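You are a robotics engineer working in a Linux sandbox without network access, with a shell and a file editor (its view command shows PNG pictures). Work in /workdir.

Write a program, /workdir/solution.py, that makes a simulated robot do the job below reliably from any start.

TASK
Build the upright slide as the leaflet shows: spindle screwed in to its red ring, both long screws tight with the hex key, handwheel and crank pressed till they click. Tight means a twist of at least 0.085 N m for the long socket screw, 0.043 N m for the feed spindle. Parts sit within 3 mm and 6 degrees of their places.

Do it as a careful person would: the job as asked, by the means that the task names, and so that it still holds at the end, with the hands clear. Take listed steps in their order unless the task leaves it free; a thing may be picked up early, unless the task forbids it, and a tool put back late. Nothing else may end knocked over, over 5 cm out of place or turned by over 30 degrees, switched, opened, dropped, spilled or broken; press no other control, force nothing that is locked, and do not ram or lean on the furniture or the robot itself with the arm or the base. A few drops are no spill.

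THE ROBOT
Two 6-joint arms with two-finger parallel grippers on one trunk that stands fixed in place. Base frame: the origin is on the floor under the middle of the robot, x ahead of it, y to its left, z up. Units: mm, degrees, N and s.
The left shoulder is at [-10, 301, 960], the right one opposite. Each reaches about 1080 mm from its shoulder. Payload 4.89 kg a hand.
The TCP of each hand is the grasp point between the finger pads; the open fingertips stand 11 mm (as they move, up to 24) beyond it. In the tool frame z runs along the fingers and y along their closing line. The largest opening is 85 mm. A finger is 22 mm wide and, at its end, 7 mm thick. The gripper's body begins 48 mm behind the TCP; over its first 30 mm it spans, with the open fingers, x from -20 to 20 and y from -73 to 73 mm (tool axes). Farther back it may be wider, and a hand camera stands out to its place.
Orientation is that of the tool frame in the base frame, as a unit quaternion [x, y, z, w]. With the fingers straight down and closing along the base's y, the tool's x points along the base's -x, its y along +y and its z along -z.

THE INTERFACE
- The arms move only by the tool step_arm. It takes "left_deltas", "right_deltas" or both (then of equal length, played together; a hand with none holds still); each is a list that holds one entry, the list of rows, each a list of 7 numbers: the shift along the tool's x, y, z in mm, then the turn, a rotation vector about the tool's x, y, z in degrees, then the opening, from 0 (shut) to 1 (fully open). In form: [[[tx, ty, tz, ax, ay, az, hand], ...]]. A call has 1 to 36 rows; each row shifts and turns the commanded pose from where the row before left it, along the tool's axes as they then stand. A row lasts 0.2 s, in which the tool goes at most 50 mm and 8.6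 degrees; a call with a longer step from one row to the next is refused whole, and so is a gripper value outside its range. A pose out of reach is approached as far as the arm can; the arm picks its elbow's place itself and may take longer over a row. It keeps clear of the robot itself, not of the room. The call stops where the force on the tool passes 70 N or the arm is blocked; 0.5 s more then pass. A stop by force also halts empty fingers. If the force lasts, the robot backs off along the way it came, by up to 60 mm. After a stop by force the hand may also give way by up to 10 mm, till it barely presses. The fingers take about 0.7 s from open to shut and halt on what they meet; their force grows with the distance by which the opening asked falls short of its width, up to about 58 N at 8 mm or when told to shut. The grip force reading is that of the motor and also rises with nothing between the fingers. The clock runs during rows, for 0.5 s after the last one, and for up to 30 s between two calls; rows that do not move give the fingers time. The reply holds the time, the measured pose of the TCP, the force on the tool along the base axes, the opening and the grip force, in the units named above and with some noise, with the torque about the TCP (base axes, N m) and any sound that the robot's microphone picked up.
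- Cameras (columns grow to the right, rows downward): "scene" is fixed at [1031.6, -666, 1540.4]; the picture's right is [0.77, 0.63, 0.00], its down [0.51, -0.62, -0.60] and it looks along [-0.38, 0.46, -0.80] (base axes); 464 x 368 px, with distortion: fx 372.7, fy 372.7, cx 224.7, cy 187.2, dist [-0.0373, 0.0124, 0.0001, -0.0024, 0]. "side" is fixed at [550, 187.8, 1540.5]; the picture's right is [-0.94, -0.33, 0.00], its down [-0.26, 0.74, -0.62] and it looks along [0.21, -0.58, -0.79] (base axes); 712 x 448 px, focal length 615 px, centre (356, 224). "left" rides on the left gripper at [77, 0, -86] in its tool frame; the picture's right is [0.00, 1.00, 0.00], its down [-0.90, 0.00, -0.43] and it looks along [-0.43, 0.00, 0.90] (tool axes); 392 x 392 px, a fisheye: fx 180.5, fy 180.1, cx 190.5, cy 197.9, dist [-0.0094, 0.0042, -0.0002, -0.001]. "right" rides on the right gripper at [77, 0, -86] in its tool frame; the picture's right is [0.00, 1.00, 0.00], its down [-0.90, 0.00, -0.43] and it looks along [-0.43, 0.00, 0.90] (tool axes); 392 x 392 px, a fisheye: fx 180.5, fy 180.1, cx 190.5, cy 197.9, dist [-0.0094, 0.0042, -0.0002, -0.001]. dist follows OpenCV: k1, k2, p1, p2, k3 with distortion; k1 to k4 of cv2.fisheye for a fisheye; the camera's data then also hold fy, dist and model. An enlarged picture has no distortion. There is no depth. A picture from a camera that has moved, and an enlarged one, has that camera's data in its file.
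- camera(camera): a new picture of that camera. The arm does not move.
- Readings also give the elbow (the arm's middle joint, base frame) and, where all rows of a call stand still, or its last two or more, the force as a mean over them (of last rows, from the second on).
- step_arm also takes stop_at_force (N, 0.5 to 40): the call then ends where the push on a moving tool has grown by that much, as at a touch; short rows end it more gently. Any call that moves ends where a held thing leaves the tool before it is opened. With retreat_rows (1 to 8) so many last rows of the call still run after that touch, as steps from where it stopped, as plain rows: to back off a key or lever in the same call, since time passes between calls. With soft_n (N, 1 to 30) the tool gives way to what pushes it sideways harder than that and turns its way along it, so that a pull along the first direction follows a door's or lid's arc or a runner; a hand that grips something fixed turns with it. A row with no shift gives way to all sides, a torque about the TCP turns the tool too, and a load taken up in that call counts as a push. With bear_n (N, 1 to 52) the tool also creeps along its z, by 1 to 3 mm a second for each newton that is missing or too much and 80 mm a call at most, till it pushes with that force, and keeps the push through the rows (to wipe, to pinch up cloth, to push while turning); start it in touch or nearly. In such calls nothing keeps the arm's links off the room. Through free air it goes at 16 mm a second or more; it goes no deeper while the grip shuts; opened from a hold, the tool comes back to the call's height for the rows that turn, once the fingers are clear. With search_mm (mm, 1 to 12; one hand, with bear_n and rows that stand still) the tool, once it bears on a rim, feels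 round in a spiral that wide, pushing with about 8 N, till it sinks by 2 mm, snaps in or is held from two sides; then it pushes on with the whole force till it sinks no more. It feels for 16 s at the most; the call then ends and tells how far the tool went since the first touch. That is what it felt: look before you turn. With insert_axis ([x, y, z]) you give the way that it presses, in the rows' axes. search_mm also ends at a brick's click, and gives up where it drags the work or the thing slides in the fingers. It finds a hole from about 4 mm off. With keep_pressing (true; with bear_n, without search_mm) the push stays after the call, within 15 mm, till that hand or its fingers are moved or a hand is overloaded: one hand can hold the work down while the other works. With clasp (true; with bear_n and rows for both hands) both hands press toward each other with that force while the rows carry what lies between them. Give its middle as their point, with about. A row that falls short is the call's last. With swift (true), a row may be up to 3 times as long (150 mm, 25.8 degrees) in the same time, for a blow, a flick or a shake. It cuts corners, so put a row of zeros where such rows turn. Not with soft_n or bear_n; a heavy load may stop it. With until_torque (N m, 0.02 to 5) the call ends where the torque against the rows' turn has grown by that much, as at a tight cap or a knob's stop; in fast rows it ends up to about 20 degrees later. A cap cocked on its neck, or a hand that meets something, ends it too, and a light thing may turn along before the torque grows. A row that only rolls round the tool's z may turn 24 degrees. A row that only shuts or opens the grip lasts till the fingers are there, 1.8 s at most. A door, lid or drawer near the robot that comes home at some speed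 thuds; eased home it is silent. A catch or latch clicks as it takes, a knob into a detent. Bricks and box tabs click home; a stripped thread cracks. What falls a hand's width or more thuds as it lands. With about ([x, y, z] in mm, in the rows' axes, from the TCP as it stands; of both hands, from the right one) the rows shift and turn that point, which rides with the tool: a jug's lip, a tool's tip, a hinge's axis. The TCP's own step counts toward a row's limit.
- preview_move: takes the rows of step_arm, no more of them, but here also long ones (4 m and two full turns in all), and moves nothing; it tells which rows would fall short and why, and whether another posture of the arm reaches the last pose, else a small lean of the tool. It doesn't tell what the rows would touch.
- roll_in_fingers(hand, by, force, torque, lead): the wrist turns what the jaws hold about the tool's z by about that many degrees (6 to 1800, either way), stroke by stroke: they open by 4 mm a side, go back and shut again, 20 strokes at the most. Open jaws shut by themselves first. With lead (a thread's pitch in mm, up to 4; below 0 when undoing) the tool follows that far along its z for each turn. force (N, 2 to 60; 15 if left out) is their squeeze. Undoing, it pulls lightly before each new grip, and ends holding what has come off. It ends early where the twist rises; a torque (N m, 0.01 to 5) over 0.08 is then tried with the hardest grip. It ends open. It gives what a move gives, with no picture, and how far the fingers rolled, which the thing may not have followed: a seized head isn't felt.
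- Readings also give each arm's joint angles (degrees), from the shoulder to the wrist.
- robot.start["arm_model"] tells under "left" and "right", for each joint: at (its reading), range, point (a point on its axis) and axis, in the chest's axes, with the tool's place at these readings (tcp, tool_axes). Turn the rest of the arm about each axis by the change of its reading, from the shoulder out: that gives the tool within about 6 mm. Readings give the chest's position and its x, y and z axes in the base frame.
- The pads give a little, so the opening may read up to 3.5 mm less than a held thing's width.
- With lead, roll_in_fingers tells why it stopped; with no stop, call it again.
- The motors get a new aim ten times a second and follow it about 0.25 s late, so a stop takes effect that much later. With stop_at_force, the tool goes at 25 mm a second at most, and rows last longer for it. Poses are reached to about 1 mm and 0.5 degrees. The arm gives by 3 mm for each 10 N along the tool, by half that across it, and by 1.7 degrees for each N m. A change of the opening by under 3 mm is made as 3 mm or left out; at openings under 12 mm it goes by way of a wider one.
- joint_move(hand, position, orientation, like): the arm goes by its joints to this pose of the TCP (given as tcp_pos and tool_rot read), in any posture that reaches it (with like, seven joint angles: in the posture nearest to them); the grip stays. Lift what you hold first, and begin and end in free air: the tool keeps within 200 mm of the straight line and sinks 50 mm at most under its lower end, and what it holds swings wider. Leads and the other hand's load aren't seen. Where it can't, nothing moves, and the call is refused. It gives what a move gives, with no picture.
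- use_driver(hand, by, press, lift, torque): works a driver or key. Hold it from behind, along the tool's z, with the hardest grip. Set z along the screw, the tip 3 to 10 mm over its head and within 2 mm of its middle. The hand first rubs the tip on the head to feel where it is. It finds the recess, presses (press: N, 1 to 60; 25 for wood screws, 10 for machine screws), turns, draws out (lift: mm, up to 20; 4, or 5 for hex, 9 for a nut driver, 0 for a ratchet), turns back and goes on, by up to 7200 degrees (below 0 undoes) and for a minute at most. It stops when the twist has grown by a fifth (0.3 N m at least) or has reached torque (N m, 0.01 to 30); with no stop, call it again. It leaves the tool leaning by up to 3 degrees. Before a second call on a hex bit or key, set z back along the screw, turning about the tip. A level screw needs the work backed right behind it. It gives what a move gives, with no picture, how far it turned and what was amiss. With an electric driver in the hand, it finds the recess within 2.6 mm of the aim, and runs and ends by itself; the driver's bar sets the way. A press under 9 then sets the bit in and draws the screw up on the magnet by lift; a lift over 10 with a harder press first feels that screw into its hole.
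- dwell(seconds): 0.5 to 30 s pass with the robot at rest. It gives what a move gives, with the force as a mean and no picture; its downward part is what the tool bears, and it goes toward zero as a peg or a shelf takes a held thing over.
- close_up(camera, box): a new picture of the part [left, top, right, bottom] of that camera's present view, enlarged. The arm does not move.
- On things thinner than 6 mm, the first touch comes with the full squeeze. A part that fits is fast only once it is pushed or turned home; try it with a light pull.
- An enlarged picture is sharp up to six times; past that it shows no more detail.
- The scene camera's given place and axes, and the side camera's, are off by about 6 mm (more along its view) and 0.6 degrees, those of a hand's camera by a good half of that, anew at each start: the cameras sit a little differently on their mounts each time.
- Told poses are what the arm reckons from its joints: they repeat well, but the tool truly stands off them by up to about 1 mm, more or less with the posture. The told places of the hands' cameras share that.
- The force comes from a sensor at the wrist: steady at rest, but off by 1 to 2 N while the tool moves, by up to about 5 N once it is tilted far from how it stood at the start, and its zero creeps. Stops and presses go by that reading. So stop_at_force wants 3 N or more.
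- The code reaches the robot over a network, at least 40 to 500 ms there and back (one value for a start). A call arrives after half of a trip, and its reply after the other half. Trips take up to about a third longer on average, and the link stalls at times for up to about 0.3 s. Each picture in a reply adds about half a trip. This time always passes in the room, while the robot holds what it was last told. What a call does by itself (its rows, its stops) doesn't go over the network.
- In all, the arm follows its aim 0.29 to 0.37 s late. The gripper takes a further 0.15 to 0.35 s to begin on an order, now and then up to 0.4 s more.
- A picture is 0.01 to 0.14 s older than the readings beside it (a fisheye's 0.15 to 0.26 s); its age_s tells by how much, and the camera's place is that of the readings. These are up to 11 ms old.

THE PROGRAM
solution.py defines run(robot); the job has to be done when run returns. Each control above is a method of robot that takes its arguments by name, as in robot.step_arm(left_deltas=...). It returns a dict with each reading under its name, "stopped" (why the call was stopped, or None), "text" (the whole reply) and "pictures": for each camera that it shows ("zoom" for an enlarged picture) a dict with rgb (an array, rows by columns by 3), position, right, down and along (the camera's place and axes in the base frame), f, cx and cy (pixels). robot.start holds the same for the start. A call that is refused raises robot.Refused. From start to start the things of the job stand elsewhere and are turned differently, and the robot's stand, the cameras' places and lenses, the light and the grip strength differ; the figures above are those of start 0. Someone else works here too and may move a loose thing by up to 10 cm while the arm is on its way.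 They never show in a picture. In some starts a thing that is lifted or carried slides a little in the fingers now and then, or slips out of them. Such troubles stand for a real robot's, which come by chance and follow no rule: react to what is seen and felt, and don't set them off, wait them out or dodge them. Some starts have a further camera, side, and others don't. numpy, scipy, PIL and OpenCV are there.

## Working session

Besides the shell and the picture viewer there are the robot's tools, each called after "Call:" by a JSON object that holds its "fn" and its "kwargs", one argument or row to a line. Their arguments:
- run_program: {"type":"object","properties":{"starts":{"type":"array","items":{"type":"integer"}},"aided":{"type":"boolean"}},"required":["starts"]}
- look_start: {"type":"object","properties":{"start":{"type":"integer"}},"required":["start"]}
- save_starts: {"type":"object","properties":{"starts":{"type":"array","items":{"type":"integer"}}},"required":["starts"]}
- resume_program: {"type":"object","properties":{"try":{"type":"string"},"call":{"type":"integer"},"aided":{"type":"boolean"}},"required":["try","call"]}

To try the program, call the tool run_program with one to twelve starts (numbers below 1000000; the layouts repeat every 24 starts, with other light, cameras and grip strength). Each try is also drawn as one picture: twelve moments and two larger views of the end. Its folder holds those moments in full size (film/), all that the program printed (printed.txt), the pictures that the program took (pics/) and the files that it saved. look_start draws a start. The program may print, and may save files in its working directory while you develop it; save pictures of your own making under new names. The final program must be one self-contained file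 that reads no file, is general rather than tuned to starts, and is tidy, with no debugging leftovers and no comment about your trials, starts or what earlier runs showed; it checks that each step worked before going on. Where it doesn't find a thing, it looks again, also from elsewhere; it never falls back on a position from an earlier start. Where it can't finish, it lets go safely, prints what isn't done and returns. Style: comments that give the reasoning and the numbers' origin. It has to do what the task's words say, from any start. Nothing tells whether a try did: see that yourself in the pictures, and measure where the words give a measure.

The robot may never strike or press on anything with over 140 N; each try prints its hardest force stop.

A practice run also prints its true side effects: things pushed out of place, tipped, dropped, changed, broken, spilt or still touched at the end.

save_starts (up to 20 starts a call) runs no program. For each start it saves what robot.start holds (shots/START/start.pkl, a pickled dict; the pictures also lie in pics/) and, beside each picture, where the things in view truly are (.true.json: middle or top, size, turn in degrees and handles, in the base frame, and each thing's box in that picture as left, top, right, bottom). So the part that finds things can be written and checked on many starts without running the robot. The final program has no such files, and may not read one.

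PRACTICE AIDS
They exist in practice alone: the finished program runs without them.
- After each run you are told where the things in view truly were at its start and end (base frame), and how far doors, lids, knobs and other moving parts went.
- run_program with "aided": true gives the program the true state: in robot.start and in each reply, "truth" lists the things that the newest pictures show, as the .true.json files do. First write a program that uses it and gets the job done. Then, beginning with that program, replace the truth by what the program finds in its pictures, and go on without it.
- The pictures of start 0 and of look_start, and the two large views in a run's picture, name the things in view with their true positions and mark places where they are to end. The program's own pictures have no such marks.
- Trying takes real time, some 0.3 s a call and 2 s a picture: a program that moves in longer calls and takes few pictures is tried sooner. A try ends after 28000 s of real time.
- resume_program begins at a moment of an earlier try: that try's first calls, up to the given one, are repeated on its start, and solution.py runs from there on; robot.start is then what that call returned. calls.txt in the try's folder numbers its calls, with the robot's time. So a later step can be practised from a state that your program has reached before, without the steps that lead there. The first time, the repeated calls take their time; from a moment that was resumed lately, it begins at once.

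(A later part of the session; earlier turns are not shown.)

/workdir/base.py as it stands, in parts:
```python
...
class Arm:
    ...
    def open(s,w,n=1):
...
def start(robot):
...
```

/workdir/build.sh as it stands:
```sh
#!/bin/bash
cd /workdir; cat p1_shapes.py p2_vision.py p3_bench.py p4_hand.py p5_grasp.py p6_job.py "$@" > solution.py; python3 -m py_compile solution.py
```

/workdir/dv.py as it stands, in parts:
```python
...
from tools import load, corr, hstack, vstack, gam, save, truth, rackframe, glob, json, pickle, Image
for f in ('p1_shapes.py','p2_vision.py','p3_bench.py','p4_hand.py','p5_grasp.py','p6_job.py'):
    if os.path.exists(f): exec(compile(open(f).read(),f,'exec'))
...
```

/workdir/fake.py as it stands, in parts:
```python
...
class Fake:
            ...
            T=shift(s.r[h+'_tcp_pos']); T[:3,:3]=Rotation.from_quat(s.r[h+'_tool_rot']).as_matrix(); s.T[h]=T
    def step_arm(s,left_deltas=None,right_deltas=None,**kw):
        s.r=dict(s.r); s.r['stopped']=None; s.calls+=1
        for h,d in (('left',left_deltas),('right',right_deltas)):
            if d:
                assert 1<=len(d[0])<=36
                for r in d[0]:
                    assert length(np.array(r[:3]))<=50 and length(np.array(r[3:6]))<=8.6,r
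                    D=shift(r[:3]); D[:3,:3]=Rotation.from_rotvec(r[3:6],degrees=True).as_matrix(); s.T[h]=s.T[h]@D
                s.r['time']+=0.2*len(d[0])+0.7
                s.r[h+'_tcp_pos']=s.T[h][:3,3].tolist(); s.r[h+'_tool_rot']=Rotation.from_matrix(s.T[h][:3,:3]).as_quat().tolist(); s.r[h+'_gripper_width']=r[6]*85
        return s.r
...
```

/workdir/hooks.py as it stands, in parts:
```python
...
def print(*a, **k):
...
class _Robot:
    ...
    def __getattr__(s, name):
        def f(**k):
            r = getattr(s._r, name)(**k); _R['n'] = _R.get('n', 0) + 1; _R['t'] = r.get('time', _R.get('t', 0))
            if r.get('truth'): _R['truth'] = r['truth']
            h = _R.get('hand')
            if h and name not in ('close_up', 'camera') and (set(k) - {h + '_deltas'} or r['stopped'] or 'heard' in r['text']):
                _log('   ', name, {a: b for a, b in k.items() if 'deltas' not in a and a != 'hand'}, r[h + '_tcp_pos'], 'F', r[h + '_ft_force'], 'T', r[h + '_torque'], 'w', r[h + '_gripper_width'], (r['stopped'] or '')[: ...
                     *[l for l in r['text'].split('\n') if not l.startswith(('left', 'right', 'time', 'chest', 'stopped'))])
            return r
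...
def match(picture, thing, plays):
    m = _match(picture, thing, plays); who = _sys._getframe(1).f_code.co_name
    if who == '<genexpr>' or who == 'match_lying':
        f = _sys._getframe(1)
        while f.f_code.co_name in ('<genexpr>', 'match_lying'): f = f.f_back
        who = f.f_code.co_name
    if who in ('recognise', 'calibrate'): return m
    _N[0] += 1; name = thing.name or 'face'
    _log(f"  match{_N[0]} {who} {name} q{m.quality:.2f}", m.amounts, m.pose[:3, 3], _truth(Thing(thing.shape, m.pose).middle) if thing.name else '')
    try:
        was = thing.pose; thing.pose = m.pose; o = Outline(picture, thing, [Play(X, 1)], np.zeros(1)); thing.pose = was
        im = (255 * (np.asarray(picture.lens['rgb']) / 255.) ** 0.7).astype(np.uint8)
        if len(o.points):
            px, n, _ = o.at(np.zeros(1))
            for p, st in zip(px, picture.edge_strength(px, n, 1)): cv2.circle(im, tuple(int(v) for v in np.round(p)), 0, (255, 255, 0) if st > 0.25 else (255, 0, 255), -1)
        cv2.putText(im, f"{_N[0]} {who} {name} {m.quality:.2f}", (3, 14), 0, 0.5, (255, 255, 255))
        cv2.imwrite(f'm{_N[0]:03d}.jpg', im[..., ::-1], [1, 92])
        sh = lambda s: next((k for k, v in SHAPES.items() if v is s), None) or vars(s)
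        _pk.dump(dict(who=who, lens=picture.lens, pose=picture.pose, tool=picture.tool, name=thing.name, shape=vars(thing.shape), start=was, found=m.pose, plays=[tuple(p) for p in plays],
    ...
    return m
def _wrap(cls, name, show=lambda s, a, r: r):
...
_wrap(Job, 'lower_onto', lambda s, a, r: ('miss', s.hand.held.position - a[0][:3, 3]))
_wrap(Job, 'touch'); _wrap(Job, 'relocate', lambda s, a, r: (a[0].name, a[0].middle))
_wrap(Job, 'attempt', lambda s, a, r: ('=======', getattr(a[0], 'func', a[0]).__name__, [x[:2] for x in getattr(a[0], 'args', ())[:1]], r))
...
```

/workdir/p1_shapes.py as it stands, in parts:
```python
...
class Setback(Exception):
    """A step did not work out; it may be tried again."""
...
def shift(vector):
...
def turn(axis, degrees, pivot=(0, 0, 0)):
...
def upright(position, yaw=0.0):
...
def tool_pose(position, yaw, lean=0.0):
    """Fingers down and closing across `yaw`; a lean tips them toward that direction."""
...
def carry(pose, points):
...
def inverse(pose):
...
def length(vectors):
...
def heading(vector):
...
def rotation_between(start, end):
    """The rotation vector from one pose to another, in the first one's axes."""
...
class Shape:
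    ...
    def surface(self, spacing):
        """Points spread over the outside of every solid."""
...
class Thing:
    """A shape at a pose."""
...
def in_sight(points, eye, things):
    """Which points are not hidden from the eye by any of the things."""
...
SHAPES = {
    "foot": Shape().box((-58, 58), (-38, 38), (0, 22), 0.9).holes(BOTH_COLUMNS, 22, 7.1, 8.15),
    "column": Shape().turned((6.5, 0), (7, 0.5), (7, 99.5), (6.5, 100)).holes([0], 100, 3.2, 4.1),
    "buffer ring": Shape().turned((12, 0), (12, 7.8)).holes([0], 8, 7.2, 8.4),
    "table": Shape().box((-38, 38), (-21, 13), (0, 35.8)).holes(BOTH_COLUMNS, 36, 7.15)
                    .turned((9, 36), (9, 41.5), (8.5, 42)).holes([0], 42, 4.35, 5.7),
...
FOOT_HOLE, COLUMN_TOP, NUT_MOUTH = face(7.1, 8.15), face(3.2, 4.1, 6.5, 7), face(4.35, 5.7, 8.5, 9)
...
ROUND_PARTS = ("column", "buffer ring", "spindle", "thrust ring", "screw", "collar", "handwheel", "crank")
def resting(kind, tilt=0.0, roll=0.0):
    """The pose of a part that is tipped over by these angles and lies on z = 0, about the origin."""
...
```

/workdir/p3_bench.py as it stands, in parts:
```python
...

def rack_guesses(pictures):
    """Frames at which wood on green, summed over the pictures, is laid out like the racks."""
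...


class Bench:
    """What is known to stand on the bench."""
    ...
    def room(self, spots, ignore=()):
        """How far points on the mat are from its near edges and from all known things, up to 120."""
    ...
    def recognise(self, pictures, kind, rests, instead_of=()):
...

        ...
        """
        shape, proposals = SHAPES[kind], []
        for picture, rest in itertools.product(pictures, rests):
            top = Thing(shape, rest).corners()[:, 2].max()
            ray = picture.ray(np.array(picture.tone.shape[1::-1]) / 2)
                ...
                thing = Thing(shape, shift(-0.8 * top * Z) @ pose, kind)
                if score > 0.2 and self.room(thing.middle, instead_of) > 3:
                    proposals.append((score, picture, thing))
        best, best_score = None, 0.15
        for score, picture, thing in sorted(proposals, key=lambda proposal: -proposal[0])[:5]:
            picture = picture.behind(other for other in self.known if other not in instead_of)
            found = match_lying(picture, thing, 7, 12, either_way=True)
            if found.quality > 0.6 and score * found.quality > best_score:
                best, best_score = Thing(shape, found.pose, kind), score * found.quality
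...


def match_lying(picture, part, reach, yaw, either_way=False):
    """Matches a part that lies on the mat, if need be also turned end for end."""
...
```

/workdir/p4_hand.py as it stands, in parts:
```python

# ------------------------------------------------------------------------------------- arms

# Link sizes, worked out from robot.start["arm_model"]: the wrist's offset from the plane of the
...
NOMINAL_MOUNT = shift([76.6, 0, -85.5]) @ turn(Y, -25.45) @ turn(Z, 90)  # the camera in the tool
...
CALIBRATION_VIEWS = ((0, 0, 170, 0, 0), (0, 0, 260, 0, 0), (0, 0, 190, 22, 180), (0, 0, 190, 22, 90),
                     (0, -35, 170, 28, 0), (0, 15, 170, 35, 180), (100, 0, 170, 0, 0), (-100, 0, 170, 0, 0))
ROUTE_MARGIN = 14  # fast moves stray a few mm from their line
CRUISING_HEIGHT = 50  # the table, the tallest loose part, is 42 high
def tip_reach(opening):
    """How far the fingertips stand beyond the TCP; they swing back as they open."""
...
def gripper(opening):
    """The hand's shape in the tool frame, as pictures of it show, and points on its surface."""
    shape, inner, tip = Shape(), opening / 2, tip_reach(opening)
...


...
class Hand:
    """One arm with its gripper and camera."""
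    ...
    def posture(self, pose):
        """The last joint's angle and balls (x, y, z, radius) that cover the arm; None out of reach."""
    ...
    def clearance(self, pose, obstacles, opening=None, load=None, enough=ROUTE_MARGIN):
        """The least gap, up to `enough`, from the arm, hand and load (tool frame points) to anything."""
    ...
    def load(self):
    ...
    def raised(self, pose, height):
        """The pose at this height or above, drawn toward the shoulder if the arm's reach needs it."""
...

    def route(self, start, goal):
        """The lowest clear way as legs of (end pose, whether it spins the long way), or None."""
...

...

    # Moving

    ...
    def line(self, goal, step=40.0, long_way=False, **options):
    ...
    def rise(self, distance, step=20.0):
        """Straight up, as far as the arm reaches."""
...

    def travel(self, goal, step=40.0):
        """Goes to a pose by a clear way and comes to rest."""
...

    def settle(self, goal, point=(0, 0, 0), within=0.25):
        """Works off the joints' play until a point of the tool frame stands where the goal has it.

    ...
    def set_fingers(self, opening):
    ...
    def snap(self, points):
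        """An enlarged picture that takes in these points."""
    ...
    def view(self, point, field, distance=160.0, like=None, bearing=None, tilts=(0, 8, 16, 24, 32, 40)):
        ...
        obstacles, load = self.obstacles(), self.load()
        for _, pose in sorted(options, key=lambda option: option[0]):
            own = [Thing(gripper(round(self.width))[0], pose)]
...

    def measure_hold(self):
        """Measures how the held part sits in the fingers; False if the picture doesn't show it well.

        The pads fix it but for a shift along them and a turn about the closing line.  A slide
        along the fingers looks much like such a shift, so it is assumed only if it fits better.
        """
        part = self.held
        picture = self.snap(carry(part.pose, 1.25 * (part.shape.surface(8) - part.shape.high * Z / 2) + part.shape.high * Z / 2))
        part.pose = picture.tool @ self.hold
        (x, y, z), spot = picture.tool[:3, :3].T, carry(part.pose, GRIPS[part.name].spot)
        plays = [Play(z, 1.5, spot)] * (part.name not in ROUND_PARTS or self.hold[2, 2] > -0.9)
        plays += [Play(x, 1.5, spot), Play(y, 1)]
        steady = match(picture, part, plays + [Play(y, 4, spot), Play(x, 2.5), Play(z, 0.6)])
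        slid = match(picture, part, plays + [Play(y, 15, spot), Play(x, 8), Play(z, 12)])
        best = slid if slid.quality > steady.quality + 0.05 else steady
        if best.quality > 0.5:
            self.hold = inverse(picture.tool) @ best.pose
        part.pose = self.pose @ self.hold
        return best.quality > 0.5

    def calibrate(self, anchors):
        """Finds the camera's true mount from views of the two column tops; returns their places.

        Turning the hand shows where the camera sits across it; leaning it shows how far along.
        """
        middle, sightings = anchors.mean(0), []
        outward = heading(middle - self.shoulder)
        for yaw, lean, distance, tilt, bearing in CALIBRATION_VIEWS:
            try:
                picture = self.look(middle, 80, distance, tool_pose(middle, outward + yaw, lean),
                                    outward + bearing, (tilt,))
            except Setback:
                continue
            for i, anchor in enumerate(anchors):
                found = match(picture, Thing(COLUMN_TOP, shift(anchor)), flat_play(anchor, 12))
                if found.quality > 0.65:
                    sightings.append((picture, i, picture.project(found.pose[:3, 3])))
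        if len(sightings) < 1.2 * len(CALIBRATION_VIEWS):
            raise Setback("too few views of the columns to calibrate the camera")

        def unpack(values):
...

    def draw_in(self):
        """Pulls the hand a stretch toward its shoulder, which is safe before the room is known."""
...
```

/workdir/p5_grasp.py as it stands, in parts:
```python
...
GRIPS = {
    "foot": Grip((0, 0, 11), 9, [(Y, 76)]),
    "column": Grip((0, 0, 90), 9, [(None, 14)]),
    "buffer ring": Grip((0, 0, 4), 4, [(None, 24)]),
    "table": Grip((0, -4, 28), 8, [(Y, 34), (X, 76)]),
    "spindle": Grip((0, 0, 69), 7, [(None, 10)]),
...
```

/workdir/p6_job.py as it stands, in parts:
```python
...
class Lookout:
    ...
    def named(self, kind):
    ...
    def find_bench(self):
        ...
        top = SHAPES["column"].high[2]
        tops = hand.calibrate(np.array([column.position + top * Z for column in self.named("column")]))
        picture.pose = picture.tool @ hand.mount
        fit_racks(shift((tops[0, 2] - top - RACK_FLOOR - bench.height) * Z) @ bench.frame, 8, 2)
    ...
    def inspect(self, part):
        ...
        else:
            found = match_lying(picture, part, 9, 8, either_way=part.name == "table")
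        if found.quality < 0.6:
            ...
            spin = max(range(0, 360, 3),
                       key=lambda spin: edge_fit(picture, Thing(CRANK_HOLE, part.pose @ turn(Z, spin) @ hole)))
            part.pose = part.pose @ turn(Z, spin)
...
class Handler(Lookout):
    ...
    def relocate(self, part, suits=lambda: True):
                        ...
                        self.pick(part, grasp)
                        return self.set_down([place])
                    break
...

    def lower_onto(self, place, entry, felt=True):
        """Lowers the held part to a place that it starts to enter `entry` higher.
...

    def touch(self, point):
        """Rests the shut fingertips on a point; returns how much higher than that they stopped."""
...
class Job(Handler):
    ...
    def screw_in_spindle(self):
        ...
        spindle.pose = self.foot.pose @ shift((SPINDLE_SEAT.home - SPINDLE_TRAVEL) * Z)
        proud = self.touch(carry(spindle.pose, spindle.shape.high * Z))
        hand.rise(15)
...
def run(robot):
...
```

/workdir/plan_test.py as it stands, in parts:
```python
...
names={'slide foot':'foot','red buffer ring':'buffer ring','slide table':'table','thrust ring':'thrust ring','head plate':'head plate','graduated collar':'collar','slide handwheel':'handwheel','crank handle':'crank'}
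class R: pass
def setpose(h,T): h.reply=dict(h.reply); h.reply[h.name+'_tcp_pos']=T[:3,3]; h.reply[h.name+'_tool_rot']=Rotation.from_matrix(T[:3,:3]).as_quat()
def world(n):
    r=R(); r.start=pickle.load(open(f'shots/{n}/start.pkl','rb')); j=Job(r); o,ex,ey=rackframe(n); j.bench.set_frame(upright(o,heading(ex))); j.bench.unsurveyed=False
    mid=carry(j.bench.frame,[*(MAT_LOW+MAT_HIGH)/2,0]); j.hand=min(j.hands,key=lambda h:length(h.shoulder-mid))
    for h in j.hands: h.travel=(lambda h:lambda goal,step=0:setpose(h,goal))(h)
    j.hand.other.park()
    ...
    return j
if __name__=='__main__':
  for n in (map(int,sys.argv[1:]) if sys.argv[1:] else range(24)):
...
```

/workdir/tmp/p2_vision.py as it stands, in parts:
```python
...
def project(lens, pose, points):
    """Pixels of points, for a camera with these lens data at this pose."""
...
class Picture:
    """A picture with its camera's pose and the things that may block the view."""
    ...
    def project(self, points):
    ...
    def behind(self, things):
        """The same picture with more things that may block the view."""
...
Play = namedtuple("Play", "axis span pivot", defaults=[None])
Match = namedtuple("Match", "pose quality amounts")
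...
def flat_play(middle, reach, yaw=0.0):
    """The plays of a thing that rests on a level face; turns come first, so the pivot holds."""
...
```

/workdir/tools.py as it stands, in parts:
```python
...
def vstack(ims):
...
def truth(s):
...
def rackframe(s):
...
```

View /workdir/tmp/sheet.png

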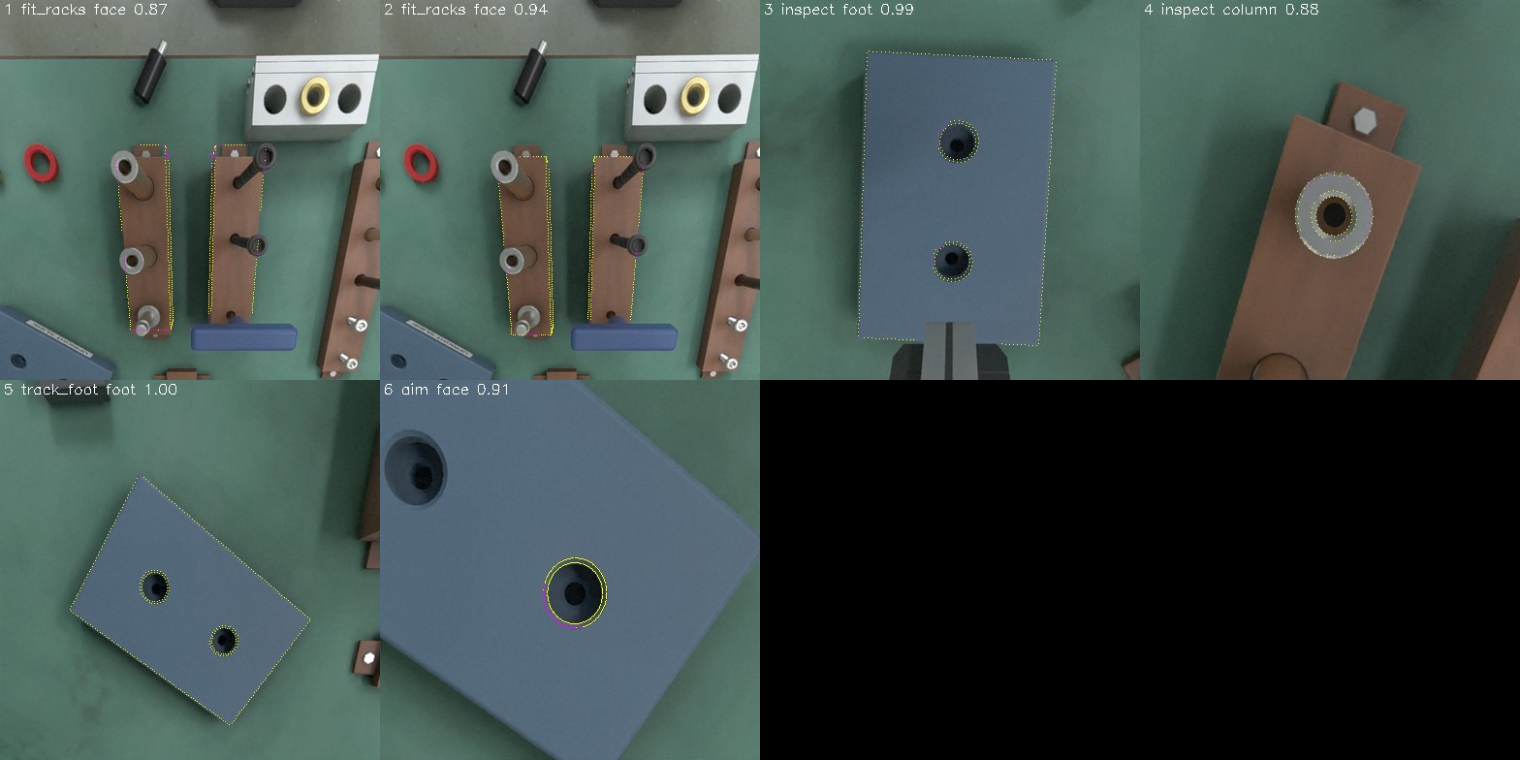

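```bash
cd /workdir && cat > ed.py <<'EOF'
def sub(f,a,b,n=1):
    s=open(f).read(); assert s.count(a)>=1,(f,a); open(f,'w').write(s.replace(a,b) if n==0 else s.replace(a,b,n))
def between(f,a,b,new):
    s=open(f).read(); i=s.index(a); j=s.index(b,i+1) if b else len(s); open(f,'w').write(s[:i]+new+s[j:])
EOF
python3 - <<'EOF'
from ed import *
between('p4_hand.py','    def measure_hold(self):','    def draw_in(self):','''    def measure_hold(self):
        """Measures how the held part sits in the fingers; False if the picture doesn't show it well.

        The pads fix it but for a shift along them and a turn about the closing line.  A slide
        along the fingers looks much like such a shift, so it is assumed only if it fits better.
        """
        part = self.held
        picture = self.snap(part.middle + 1.25 * (carry(part.pose, part.shape.surface(8)) - part.middle))
        part.pose = picture.tool @ self.hold
        (x, y, z), spot = picture.tool[:3, :3].T, carry(part.pose, GRIPS[part.name].spot)
        plays = [Play(x, 1.5, spot), Play(y, 1)]
        if part.name not in ROUND_PARTS or self.hold[2, 2] > -0.9:
            plays.insert(0, Play(z, 1.5, spot))
        steady = match(picture, part, plays + [Play(y, 4, spot), Play(x, 2.5), Play(z, 0.6)])
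        slid = match(picture, part, plays + [Play(y, 15, spot), Play(x, 8), Play(z, 12)])
        best = slid if slid.quality > steady.quality + 0.05 else steady
        if best.quality > 0.5:
            self.hold = inverse(picture.tool) @ best.pose
        part.pose = self.pose @ self.hold
        return best.quality > 0.5

    def sight(self, anchors):
        """Views of the two column tops from all sides, as (picture, which column, pixel).

        Turning the hand shows where the camera sits across it; leaning it shows how far along.
        """
        middle, sightings = anchors.mean(0), []
        outward = heading(middle - self.shoulder)
        for yaw, lean, distance, tilt, bearing in CALIBRATION_VIEWS:
            try:
                picture = self.look(middle, 80, distance, tool_pose(middle, outward + yaw, lean),
                                    outward + bearing, (tilt,))
            except Setback:
                continue
            for i, anchor in enumerate(anchors):
                found = match(picture, Thing(COLUMN_TOP, shift(anchor)), flat_play(anchor, 12))
                if found.quality > 0.65:
                    sightings.append((picture, i, picture.project(found.pose[:3, 3])))
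        if len(sightings) < 1.2 * len(CALIBRATION_VIEWS):
            raise Setback("too few views of the columns to calibrate the camera")
        return sightings

    def calibrate(self, sightings, anchors, height_error):
        """Finds the camera's true mount and returns the places of the sighted column tops."""
        def unpack(values):
            mount = NOMINAL_MOUNT @ shift(values[:3]) @ turn(values[3:6], 1)
            return mount, anchors + np.c_[values[7:].reshape(2, 2), [values[6]] * 2]

        def misses(values):
            mount, places = unpack(values)
            seen = [(project(picture.lens, picture.tool @ mount, places[i]) - pixel)
                    * length(places[i] - picture.eye) / picture.lens["f"] for picture, i, pixel in sightings]
            # A sighting is good to 0.2 mm; the mount is said to be off by some 4 mm and 0.4 degrees.
            return np.r_[np.ravel(seen) / 0.2, values[:7] / [4, 4, 6, 0.4, 0.4, 0.4, height_error]]

        solution = least_squares(misses, np.zeros(11), loss="soft_l1")
        if np.median(abs(solution.fun)) > 1.5:
            raise Setback("the views of the columns disagree")
        self.mount, places = unpack(solution.x)
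        return places

    def touch(self, point):
        """Rests the shut fingertips on a point; returns how much higher than that they stopped."""
        self.set_fingers(0)
        poses = [tool_pose(point + (tip_reach(0) + 12) * Z, yaw) for yaw in range(0, 360, 30)]
        obstacles = self.obstacles()
        pose = max(poses, key=lambda pose: self.clearance(pose, obstacles, enough=8)
                   - length(rotation_between(self.pose, pose)) / 100)
        self.travel(pose)
        self.settle(pose, within=0.5)
        if not self.lower(19, force=5, step=1.2):
            self.rise(19)
            raise Setback("nothing is felt where a part should be")
        return self.pose[2, 3] - tip_reach(0) - point[2]

''')
between('p6_job.py','    def touch(self, point):','\n# -------','')
sub('p6_job.py','self.touch(','hand.touch(',0)
between('p6_job.py','''        tops = hand.calibrate(''','''        picture.pose = picture.tool''','''        tops = np.array([column.position + top * Z for column in self.named("column")])
        sightings = hand.sight(tops)
        tops = hand.calibrate(sightings, tops, height_error=10)
        # Pictures give the height to 2 mm only, which is too coarse for the flat parts.
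        tops += hand.touch(tops[0]) * Z
        hand.rise(15)
        tops = hand.calibrate(sightings, tops, height_error=0.1)
''')
sub('p6_job.py','match_lying(picture, part, 9, 8, either_way=part.name == "table")','match_lying(picture, part, 11, 8, either_way=part.name in ("table", "crank"))')
sub('p3_bench.py','''                if score > 0.2 and self.room(thing.middle, instead_of) > 3:
''','''                if (score > 0.2 and self.room(thing.middle, instead_of) > 3
                        and in_sight(thing.middle[None], picture.eye, others).all()):
''')
sub('p3_bench.py','''        shape, proposals = SHAPES[kind], []
''','''        shape, proposals = SHAPES[kind], []
        others = [other for other in self.known if other not in instead_of]
''')
sub('p3_bench.py','''            picture = picture.behind(other for other in self.known if other not in instead_of)
            found = match_lying(picture, thing, 7, 12, either_way=True)
''','''            found = match_lying(picture.behind(others), thing, 9, 12, either_way=True)
''')
sub('hooks.py',"_wrap(Job, 'touch'); ","_wrap(Hand, 'touch'); ")
sub('hooks.py',"if who in ('recognise', 'calibrate')","if who in ('recognise', 'sight')")
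EOF
cat > mock.py <<'EOF'
"""runs the whole program on a kinematic stand-in: true places, perfect matches"""
import sys
import dv
from dv import *
from plan_test import names
G=dv.__dict__
class Mock:
    class Refused(Exception): pass
    def __init__(s,n):
        s.start=pickle.load(open(f'shots/{n}/start.pkl','rb')); s.state={k:v for k,v in s.start.items() if k!='pictures'}; s.T={}; s.t=0; s.n=0; s.width=0; s.pics=0
        for h in ('left','right'):
            T=shift(s.start[h+'_tcp_pos']); T[:3,:3]=Rotation.from_quat(s.start[h+'_tool_rot']).as_matrix(); s.T[h]=T
    def reply(s,stopped=None,text=''):
        s.n+=1
        for h,T in s.T.items(): s.state[h+'_tcp_pos']=T[:3,3].tolist(); s.state[h+'_tool_rot']=Rotation.from_matrix(T[:3,:3]).as_quat().tolist()
        return dict(s.state,stopped=stopped,text=text,time=s.t)
    def step_arm(s,**k):
        h='left' if 'left_deltas' in k else 'right'; rows=k[h+'_deltas'][0]; assert 1<=len(rows)<=36
        for r in rows:
            assert length(r[:3])<=50 and length(r[3:6])<=8.6 and 0<=r[6]<=1,r
            D=shift(r[:3]); D[:3,:3]=Rotation.from_rotvec(r[3:6],degrees=True).as_matrix(); s.T[h]=s.T[h]@D; s.t+=0.2
            if r[6]>0: s.width=0
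            s.state[h+'_gripper_width']=max(r[6]*85,s.width)
        s.t+=1
        return s.reply(text='heard: snap' if 'bear_n' in k else '')
    def close_up(s,camera,box):
        C=s.T[camera]@NOMINAL_MOUNT; s.pics+=1
        return dict(s.reply(),pictures={'zoom':dict(rgb=np.zeros((8,8,3),np.uint8),right=C[:3,0],down=C[:3,1],along=C[:3,2],position=C[:3,3],f=500,cx=4,cy=4)})
    def roll_in_fingers(s,hand,**k):
        s.T[hand]=shift(-9*Z)@s.T[hand]; s.width=0; s.state[hand+'_gripper_width']=18; s.t+=140; return s.reply('the twist rose')
    def use_driver(s,hand,**k):
        s.T[hand]=shift(-15*Z)@s.T[hand]@turn(Z,0); s.t+=160; return s.reply('the twist has grown','turned: 2100')
def simulate(n,verbose=False):
    r=Mock(n); out=[]
    G['match']=lambda pic,thing,plays:Match(thing.pose,0.9,np.zeros(len(plays))); G['edge_fit']=lambda p,t:0
    o,ex,ey=rackframe(n); G['rack_guesses']=lambda p:[(1,upright(o,heading(ex)))]
    Hand.calibrate=lambda s,si,a,height_error:a
    Picture.likeness=lambda s,c,p:np.float32([c is G['LABEL']])
    todo=[t for t in truth(n) if t['name'] in names]
    def recognise(s,pics,kind,rests,instead_of=()):
        t=next((t for t in todo if names[t['name']]==kind),None)
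        if t is None: return Thing(SHAPES[kind],s.frame@shift([150,-330,0])@resting(kind,90*(kind=='crank')),kind)
        todo.remove(t); return Thing(SHAPES[kind],upright([*t['centre'][:2],740],t['yaw']+{'crank':-90,'foot':180}.get(kind,0))@resting(kind,90*(kind=='crank')),kind)
    Bench.recognise=recognise
    def lower(s,distance,force,step=3,**o):
        f=sys._getframe(1); who=f.f_code.co_name
        if who=='lower_onto' and f.f_locals['felt']: s.line(shift(-(distance-4.5)*Z)@s.pose,step); return True
        if who in('touch','set_down'): s.line(shift(-(12 if who=='touch' else 10)*Z)@s.pose,step); return True
        s.line(shift(-distance*Z)@s.pose,step)
        if who=='pick':
            r.width=f.f_locals['grasp'].width; g=f.f_locals['grasp']; lean=round(np.degrees(np.arccos(-g.pose[2,2])))
            if sys._getframe(2).f_code.co_name!='fetch' or lean>20: out.append(f"{sys._getframe(2).f_code.co_name} {f.f_locals['part'].name} {lean}")
        return False
    Hand.lower=lower
    look=Hand.look
    def looked(s,point,*a,**k):
        p=look(s,point,*a,**k); tilt=np.degrees(np.arccos((p.eye-point)[2]/length(p.eye-point))); who=sys._getframe(1)
        if tilt>10 and who.f_code.co_name in('aim','inspect'): out.append(f"{who.f_code.co_name}:{getattr(who.f_locals.get('part') or s.held,'name','')}@{tilt:.0f}")
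        return p
    Hand.look=looked
    G['print']=lambda *a:out.append('>>'+' '.join(map(str,a)))
    t0=time.time()
    try: run(r)
    finally: Hand.look=look
    print(n,*out,f'{r.n} calls {r.pics} pics {r.t:.0f}s cpu {time.time()-t0:.0f}',sep=' | ',flush=True)
if __name__=='__main__':
    for n in (map(int,sys.argv[1:]) if sys.argv[1:] else range(24)): simulate(n)
EOF
OMP_NUM_THREADS=1 timeout 500 python3 mock.py 0 20
```

```text
0 | >>  setback: no place from which to look | >>  setback: no place from which to look | >>  setback: no place from which to look | >>  setback: no place from which to look | >>  setback: no place from which to look | >>  setback: no place from which to look | >>Not done: fitting a buffer ring; fitting the table; starting the spindle; screwing the spindle in; fitting the thrust ring; fitting the head plate; putting a screw in; putting a screw in; tightening a screw; tightening a screw; putting the key back; fitting the collar; fitting the handwheel; pressing the handwheel home; fitting the crank; pressing the crank home; leaving the key as it stood; clearing the hands | 108 calls 29 pics 179s cpu 359
```

```bash
cd /workdir && cat > dbg2.py <<'EOF'
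from mock import *
import traceback
old=Hand.route
def route(s,a,b):
    r=old(s,a,b)
    if r is None:
        ob=s.obstacles(); load=s.load()
        for p in (a,b):
            gs=[s.clearance(p,([t],lo[None],hi[None]),load=load) for t,lo,hi in zip(*ob)]; i=int(np.argmin(gs)); sys.stdout.write(f'{p[:3,3].round()} {p[:3,2].round(2)} gap {gs[i]:.1f} {ob[0][i].name or i}\n')
        traceback.print_stack(limit=6); sys.exit()
    return r
Hand.route=route
simulate(int(sys.argv[1]))
EOF
OMP_NUM_THREADS=1 timeout 200 python3 dbg2.py 0
```

```text
[ 849. -280.  838.] [ 0.  0. -1.] gap 8.9 column
[ 910. -510.  822.] [ 0.  0. -1.] gap 14.0 0  File "p6_job.py", line 195, in fetch
    self.inspect(part)
  File "p6_job.py", line 97, in inspect
    picture = self.hand.look(top, field, max(160, 1.45 * field)).behind(self.bench.known)
  File "/workdir/mock.py", line 57, in looked
    p=look(s,point,*a,**k); tilt=np.degrees(np.arccos((p.eye-point)[2]/length(p.eye-point))); who=sys._getframe(1)
  File "p4_hand.py", line 306, in look
    pose = self.view(point, field, *arguments, **options)
  File "p4_hand.py", line 336, in view
    and self.route(self.pose, pose) is not None):
  File "/workdir/dbg2.py", line 10, in route
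    traceback.print_stack(limit=6); sys.exit()
```

```bash
cd /workdir && python3 - <<'EOF'
from ed import *
between('p4_hand.py','    def route(self, start, goal):','    # Moving','''    def route(self, goal):
        """The lowest clear way as legs of (end, whether it spins the long way, least gap), or None."""
        start, obstacles, load = self.pose, self.obstacles(), self.load()
        ends = [(pose[:3, 3], self.clearance(pose, obstacles, load=load)) for pose in (start, goal)]
        if ends[1][1] < 1:
            return None

        def leg(begin, end, long_way):
            poses, least = between(begin, end, long_way), np.inf
            postures = [self.posture(pose) for pose in poses]
            if None in postures or abs(np.diff([roll for roll, _ in postures])).max(initial=0) > 40:
                return None
            for pose in poses:
                # Straight over the ends a narrow gap will do; it has to open up away from them.
                wanted = [min(gap - 1, 2) + 0.4 * length((pose[:3, 3] - spot)[:2]) for spot, gap in ends]
                gap = self.clearance(pose, obstacles, load=load)
                if gap < min(ROUTE_MARGIN - 1, *wanted):
                    return None
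                least = min(least, gap)
            return end, long_way, least

        def over(pose, height):
            # Loose parts may have been moved, so all but short ways pass over the tallest of them.
            points = np.vstack([gripper(round(self.width))[1], *[load] * (load is not None)])
            lacking = self.bench.height + CRUISING_HEIGHT - carry(pose, points)[:, 2].min()
            is_far = length((goal - start)[:2, 3]) > 25
            return self.raised(pose, max(height, pose[2, 3] + lacking * is_far))

        hub = tool_pose(self.shoulder + [560, 0, 110], 0)
        hub = turn(Z, heading(start[:3, 3] + goal[:3, 3] - 2 * self.shoulder), self.shoulder) @ hub
        heights = np.arange(min(start[2, 3], goal[2, 3], 1090), 1100, 25)
        for height, detour in [(height, []) for height in heights] + [(height, [hub]) for height in (940, 1000, 1060)]:
            corners, legs = [start, over(start, height), *detour, over(goal, height), goal], []
            for begin, end in zip(corners, corners[1:]):
                if not np.allclose(begin, end) and None not in legs:
                    legs.append(leg(begin, end, False) or leg(begin, end, True))
            if None not in legs:
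                return legs
        return None

''')
between('p4_hand.py','    def travel(self, goal, step=40.0):','    def settle(','''    def travel(self, goal):
        """Goes to a pose by a clear way, slowly where that is narrow, and comes to rest."""
        legs = self.route(goal)
        if legs is None:
            raise Setback("no clear way for the arm")
        for end, long_way, gap in legs:
            stopped = self.line(end, 40 if gap > 9 else 14, long_way, rest=3 * (end is legs[-1][0]))
            if stopped:
                raise Setback(f"a move was {stopped}")

''')
sub('p4_hand.py','self.route(self.pose, pose)','self.route(pose)',0)
between('p4_hand.py','        for _, pose in sorted(options, key=lambda option: option[0]):','    def measure_hold','''
        def is_good(pose):
            own = [Thing(gripper(round(self.width))[0], pose)]
            own += [Thing(self.held.shape, pose @ self.hold)] if self.held else []
            return (self.posture(pose) and in_sight(spots, carry(pose, self.mount[:3, 3]), own).all()
                    and self.clearance(pose, obstacles, load=load) >= ROUTE_MARGIN - 2)

        good = filter(is_good, (pose for _, pose in sorted(options, key=lambda option: option[0])))
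        return next((pose for pose in itertools.islice(good, 8) if self.route(pose) is not None), None)

''')
sub('plan_test.py','lambda goal,step=0','lambda goal')
sub('dbg2.py','''def route(s,a,b):
    r=old(s,a,b)''','''def route(s,b):
    a=s.pose; r=old(s,b)''')
EOF
OMP_NUM_THREADS=1 timeout 500 python3 mock.py 0 20
```

```text
0 | >>The upright slide is built. | 395 calls 78 pics 1164s cpu 16
20 | >>The upright slide is built. | 393 calls 78 pics 1156s cpu 14
```

```bash
cd /workdir && ./build.sh hooks.py && (OMP_NUM_THREADS=1 nohup python3 mock.py > tmp/mock.txt 2>&1 &)
```

```text
(no output)
```

Call:
{"fn": "run_program", "kwargs": {
  "starts": [0,20],
  "aided": true
}}

```text
start 0: the program ran to its end; ended at 491 s after 289 calls; force stops 0; side effects: slide screw is still touched; picture: runs/024_start0/film.png
truly, at the start (base frame, mm): slide foot middle [836.0, -300.0, 751.0], turned 58.0 degrees; guide column middle [685.0, -190.0, 794.0], turned -90.0 degrees; red buffer ring middle [665.0, -272.0, 744.0], turned 32.0 degrees; guide column middle [730.0, -190.0, 794.0], turned -90.0 degrees; red buffer ring middle [836.0, -531.0, 744.0], turned -68.0 degrees; slide table middle [633.0, -77.0, 761.0], turned -90.0 degrees; thrust ring middle [671.0, -317.0, 743.0], turned 68.0 degrees; head plate middle [703.0, -364.0, 748.0], turned -175.0 degrees; graduated collar middle [652.0, -508.0, 746.0], turned -6.0 degrees; long socket screw middle [684.0, -122.0, 806.0], turned -90.0 degrees; long socket screw middle [720.0, -122.0, 806.0], turned -90.0 degrees; feed spindle middle [775.0, -190.0, 786.0], turned -90.0 degrees; slide handwheel middle [710.0, -440.0, 748.0], turned 87.0 degrees; crank handle middle [613.0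, -183.0, 746.0], turned 57.0 degrees; stepped shaft middle [680.0, -10.0, 774.0], turned -90.0 degrees; short shaft middle [715.0, -10.0, 767.0], turned -90.0 degrees
truly, at the end (base frame, mm): slide foot middle [838.0, -299.0, 751.0], turned 60.0 degrees; guide column middle [841.0, -195.0, 766.0], turned 123.0 degrees; red buffer ring middle [752.0, -220.0, 752.0], turned -63.0 degrees; guide column middle [782.0, -228.0, 764.0], turned -118.0 degrees; red buffer ring middle [825.0, -235.0, 751.0], turned -128.0 degrees; slide table middle [822.0, -213.0, 774.0], turned -110.0 degrees; thrust ring middle [671.0, -317.0, 743.0], turned 68.0 degrees; head plate middle [703.0, -364.0, 748.0], turned -175.0 degrees; graduated collar middle [652.0, -508.0, 746.0], turned -6.0 degrees; long socket screw middle [684.0, -122.0, 806.0], turned -90.0 degrees; long socket screw middle [720.0, -122.0, 806.0], turned -90.0 degrees; feed spindle middle [911.0, -294.0, 818.0], turned -176.0 degrees; slide handwheel middle [710.0, -440.0, 748.0], turned 87.0 degrees; crank handle middle [613.0, -183.0, 746.0], turned 57.0 degrees; leaflet middle [1089.0, -281.0, 873.0], turned -89.0 degrees; blue hex key middle [776.0, -122.0, 797.0], turned -90.0 degrees
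  setback: the column does not go home
  setback: the column does not go home
  setback: the buffer ring does not go home
  setback: the buffer ring does not go home
  setback: the table does not go home
  setback: the spindle does not go home
  setback: the foot was not where it had been
  setback: the seat is not to be seen
  setback: the seat is not to be seen
  setback: the seat is not to be seen
  setback: the seat is not to be seen
Not done: starting the spindle; screwing the spindle in; fitting the thrust ring; fitting the head plate; putting a screw in; putting a screw in; tightening a screw; tightening a screw; putting the key back; fitting the collar; fitting the handwheel; pressing the handwheel home; fitting the crank; pressing the crank home; leaving the key as it stood; clearing the hands

start 20: the program ran to its end; ended at 1050 s after 478 calls; force stops 0; side effects: slide key is still touched; picture: runs/024_start20/film.png
truly, at the start (base frame, mm): slide foot middle [777.0, 396.0, 751.0], turned -115.0 degrees; guide column middle [513.0, 456.0, 794.0], turned -45.0 degrees; red buffer ring middle [461.0, 417.0, 744.0], turned -91.0 degrees; guide column middle [545.0, 488.0, 794.0], turned -45.0 degrees; red buffer ring middle [804.0, 264.0, 744.0], turned 146.0 degrees; slide table middle [636.0, 384.0, 761.0], turned -137.0 degrees; thrust ring middle [536.0, 644.0, 743.0], turned 148.0 degrees; head plate middle [713.0, 217.0, 748.0], turned -35.0 degrees; graduated collar middle [847.0, 327.0, 746.0], turned 134.0 degrees; long socket screw middle [464.0, 503.0, 806.0], turned -45.0 degrees; long socket screw middle [489.0, 529.0, 806.0], turned -45.0 degrees; feed spindle middle [576.0, 520.0, 786.0], turned -45.0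 degrees; slide handwheel middle [556.0, 416.0, 748.0], turned 63.0 degrees; crank handle middle [624.0, 681.0, 746.0], turned 26.0 degrees; blue hex key middle [529.0, 568.0, 797.0], turned -45.0 degrees; black shaft middle [431.0, 629.0, 777.0], turned -45.0 degrees
truly, at the end (base frame, mm): slide foot middle [778.0, 396.0, 751.0], turned -115.0 degrees; guide column middle [789.0, 418.0, 802.0], turned 80.0 degrees; red buffer ring middle [768.0, 374.0, 766.0], turned -81.0 degrees; guide column middle [768.0, 374.0, 802.0], turned -60.0 degrees; slide table middle [775.0, 398.0, 791.0], turned -115.0 degrees; thrust ring middle [779.0, 396.0, 848.0], turned -91.0 degrees; head plate middle [778.0, 396.0, 856.0], turned 66.0 degrees; graduated collar middle [847.0, 327.0, 746.0], turned 134.0 degrees; long socket screw middle [788.0, 418.0, 814.0], turned -68.0 degrees; long socket screw middle [768.0, 374.0, 814.0], turned -42.0 degrees; feed spindle middle [779.0, 396.0, 844.0], turned -158.0 degrees; slide handwheel middle [556.0, 416.0, 748.0], turned 63.0 degrees; crank handle middle [624.0, 681.0, 746.0], turned 26.0 degrees; blue hex key middle [791.0, 419.0, 939.0], turned 15.0 degrees; leaflet middle [889.0, 580.0, 873.0], turned -39.0 degrees; door middle [428.0, -358.0, 999.0], turned to 0.0 degrees (shut 0.0, open 100.0)
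truly, parts that move: door turns from 0 (shut) to 100 (open) degrees: 0 at the start, 0 to 0 on the way, 0 at the end
  setback: the buffer ring does not go home
  setback: the buffer ring does not go home
  setback: the buffer ring does not go home
  setback: the buffer ring does not go home
  setback: the buffer ring does not go home
  setback: the buffer ring does not go home
  setback: the key does not stay put in the fingers
  setback: the key does not stay put in the fingers
  setback: the key does not stay put in the fingers
  setback: the key does not stay put in the fingers
  setback: the key does not stay put in the fingers
  setback: the key does not stay put in the fingers
Not done: tightening a screw; tightening a screw; putting the key back; fitting the collar; fitting the handwheel; pressing the handwheel home; fitting the crank; pressing the crank home; leaving the key as it stood; clearing the hands
```

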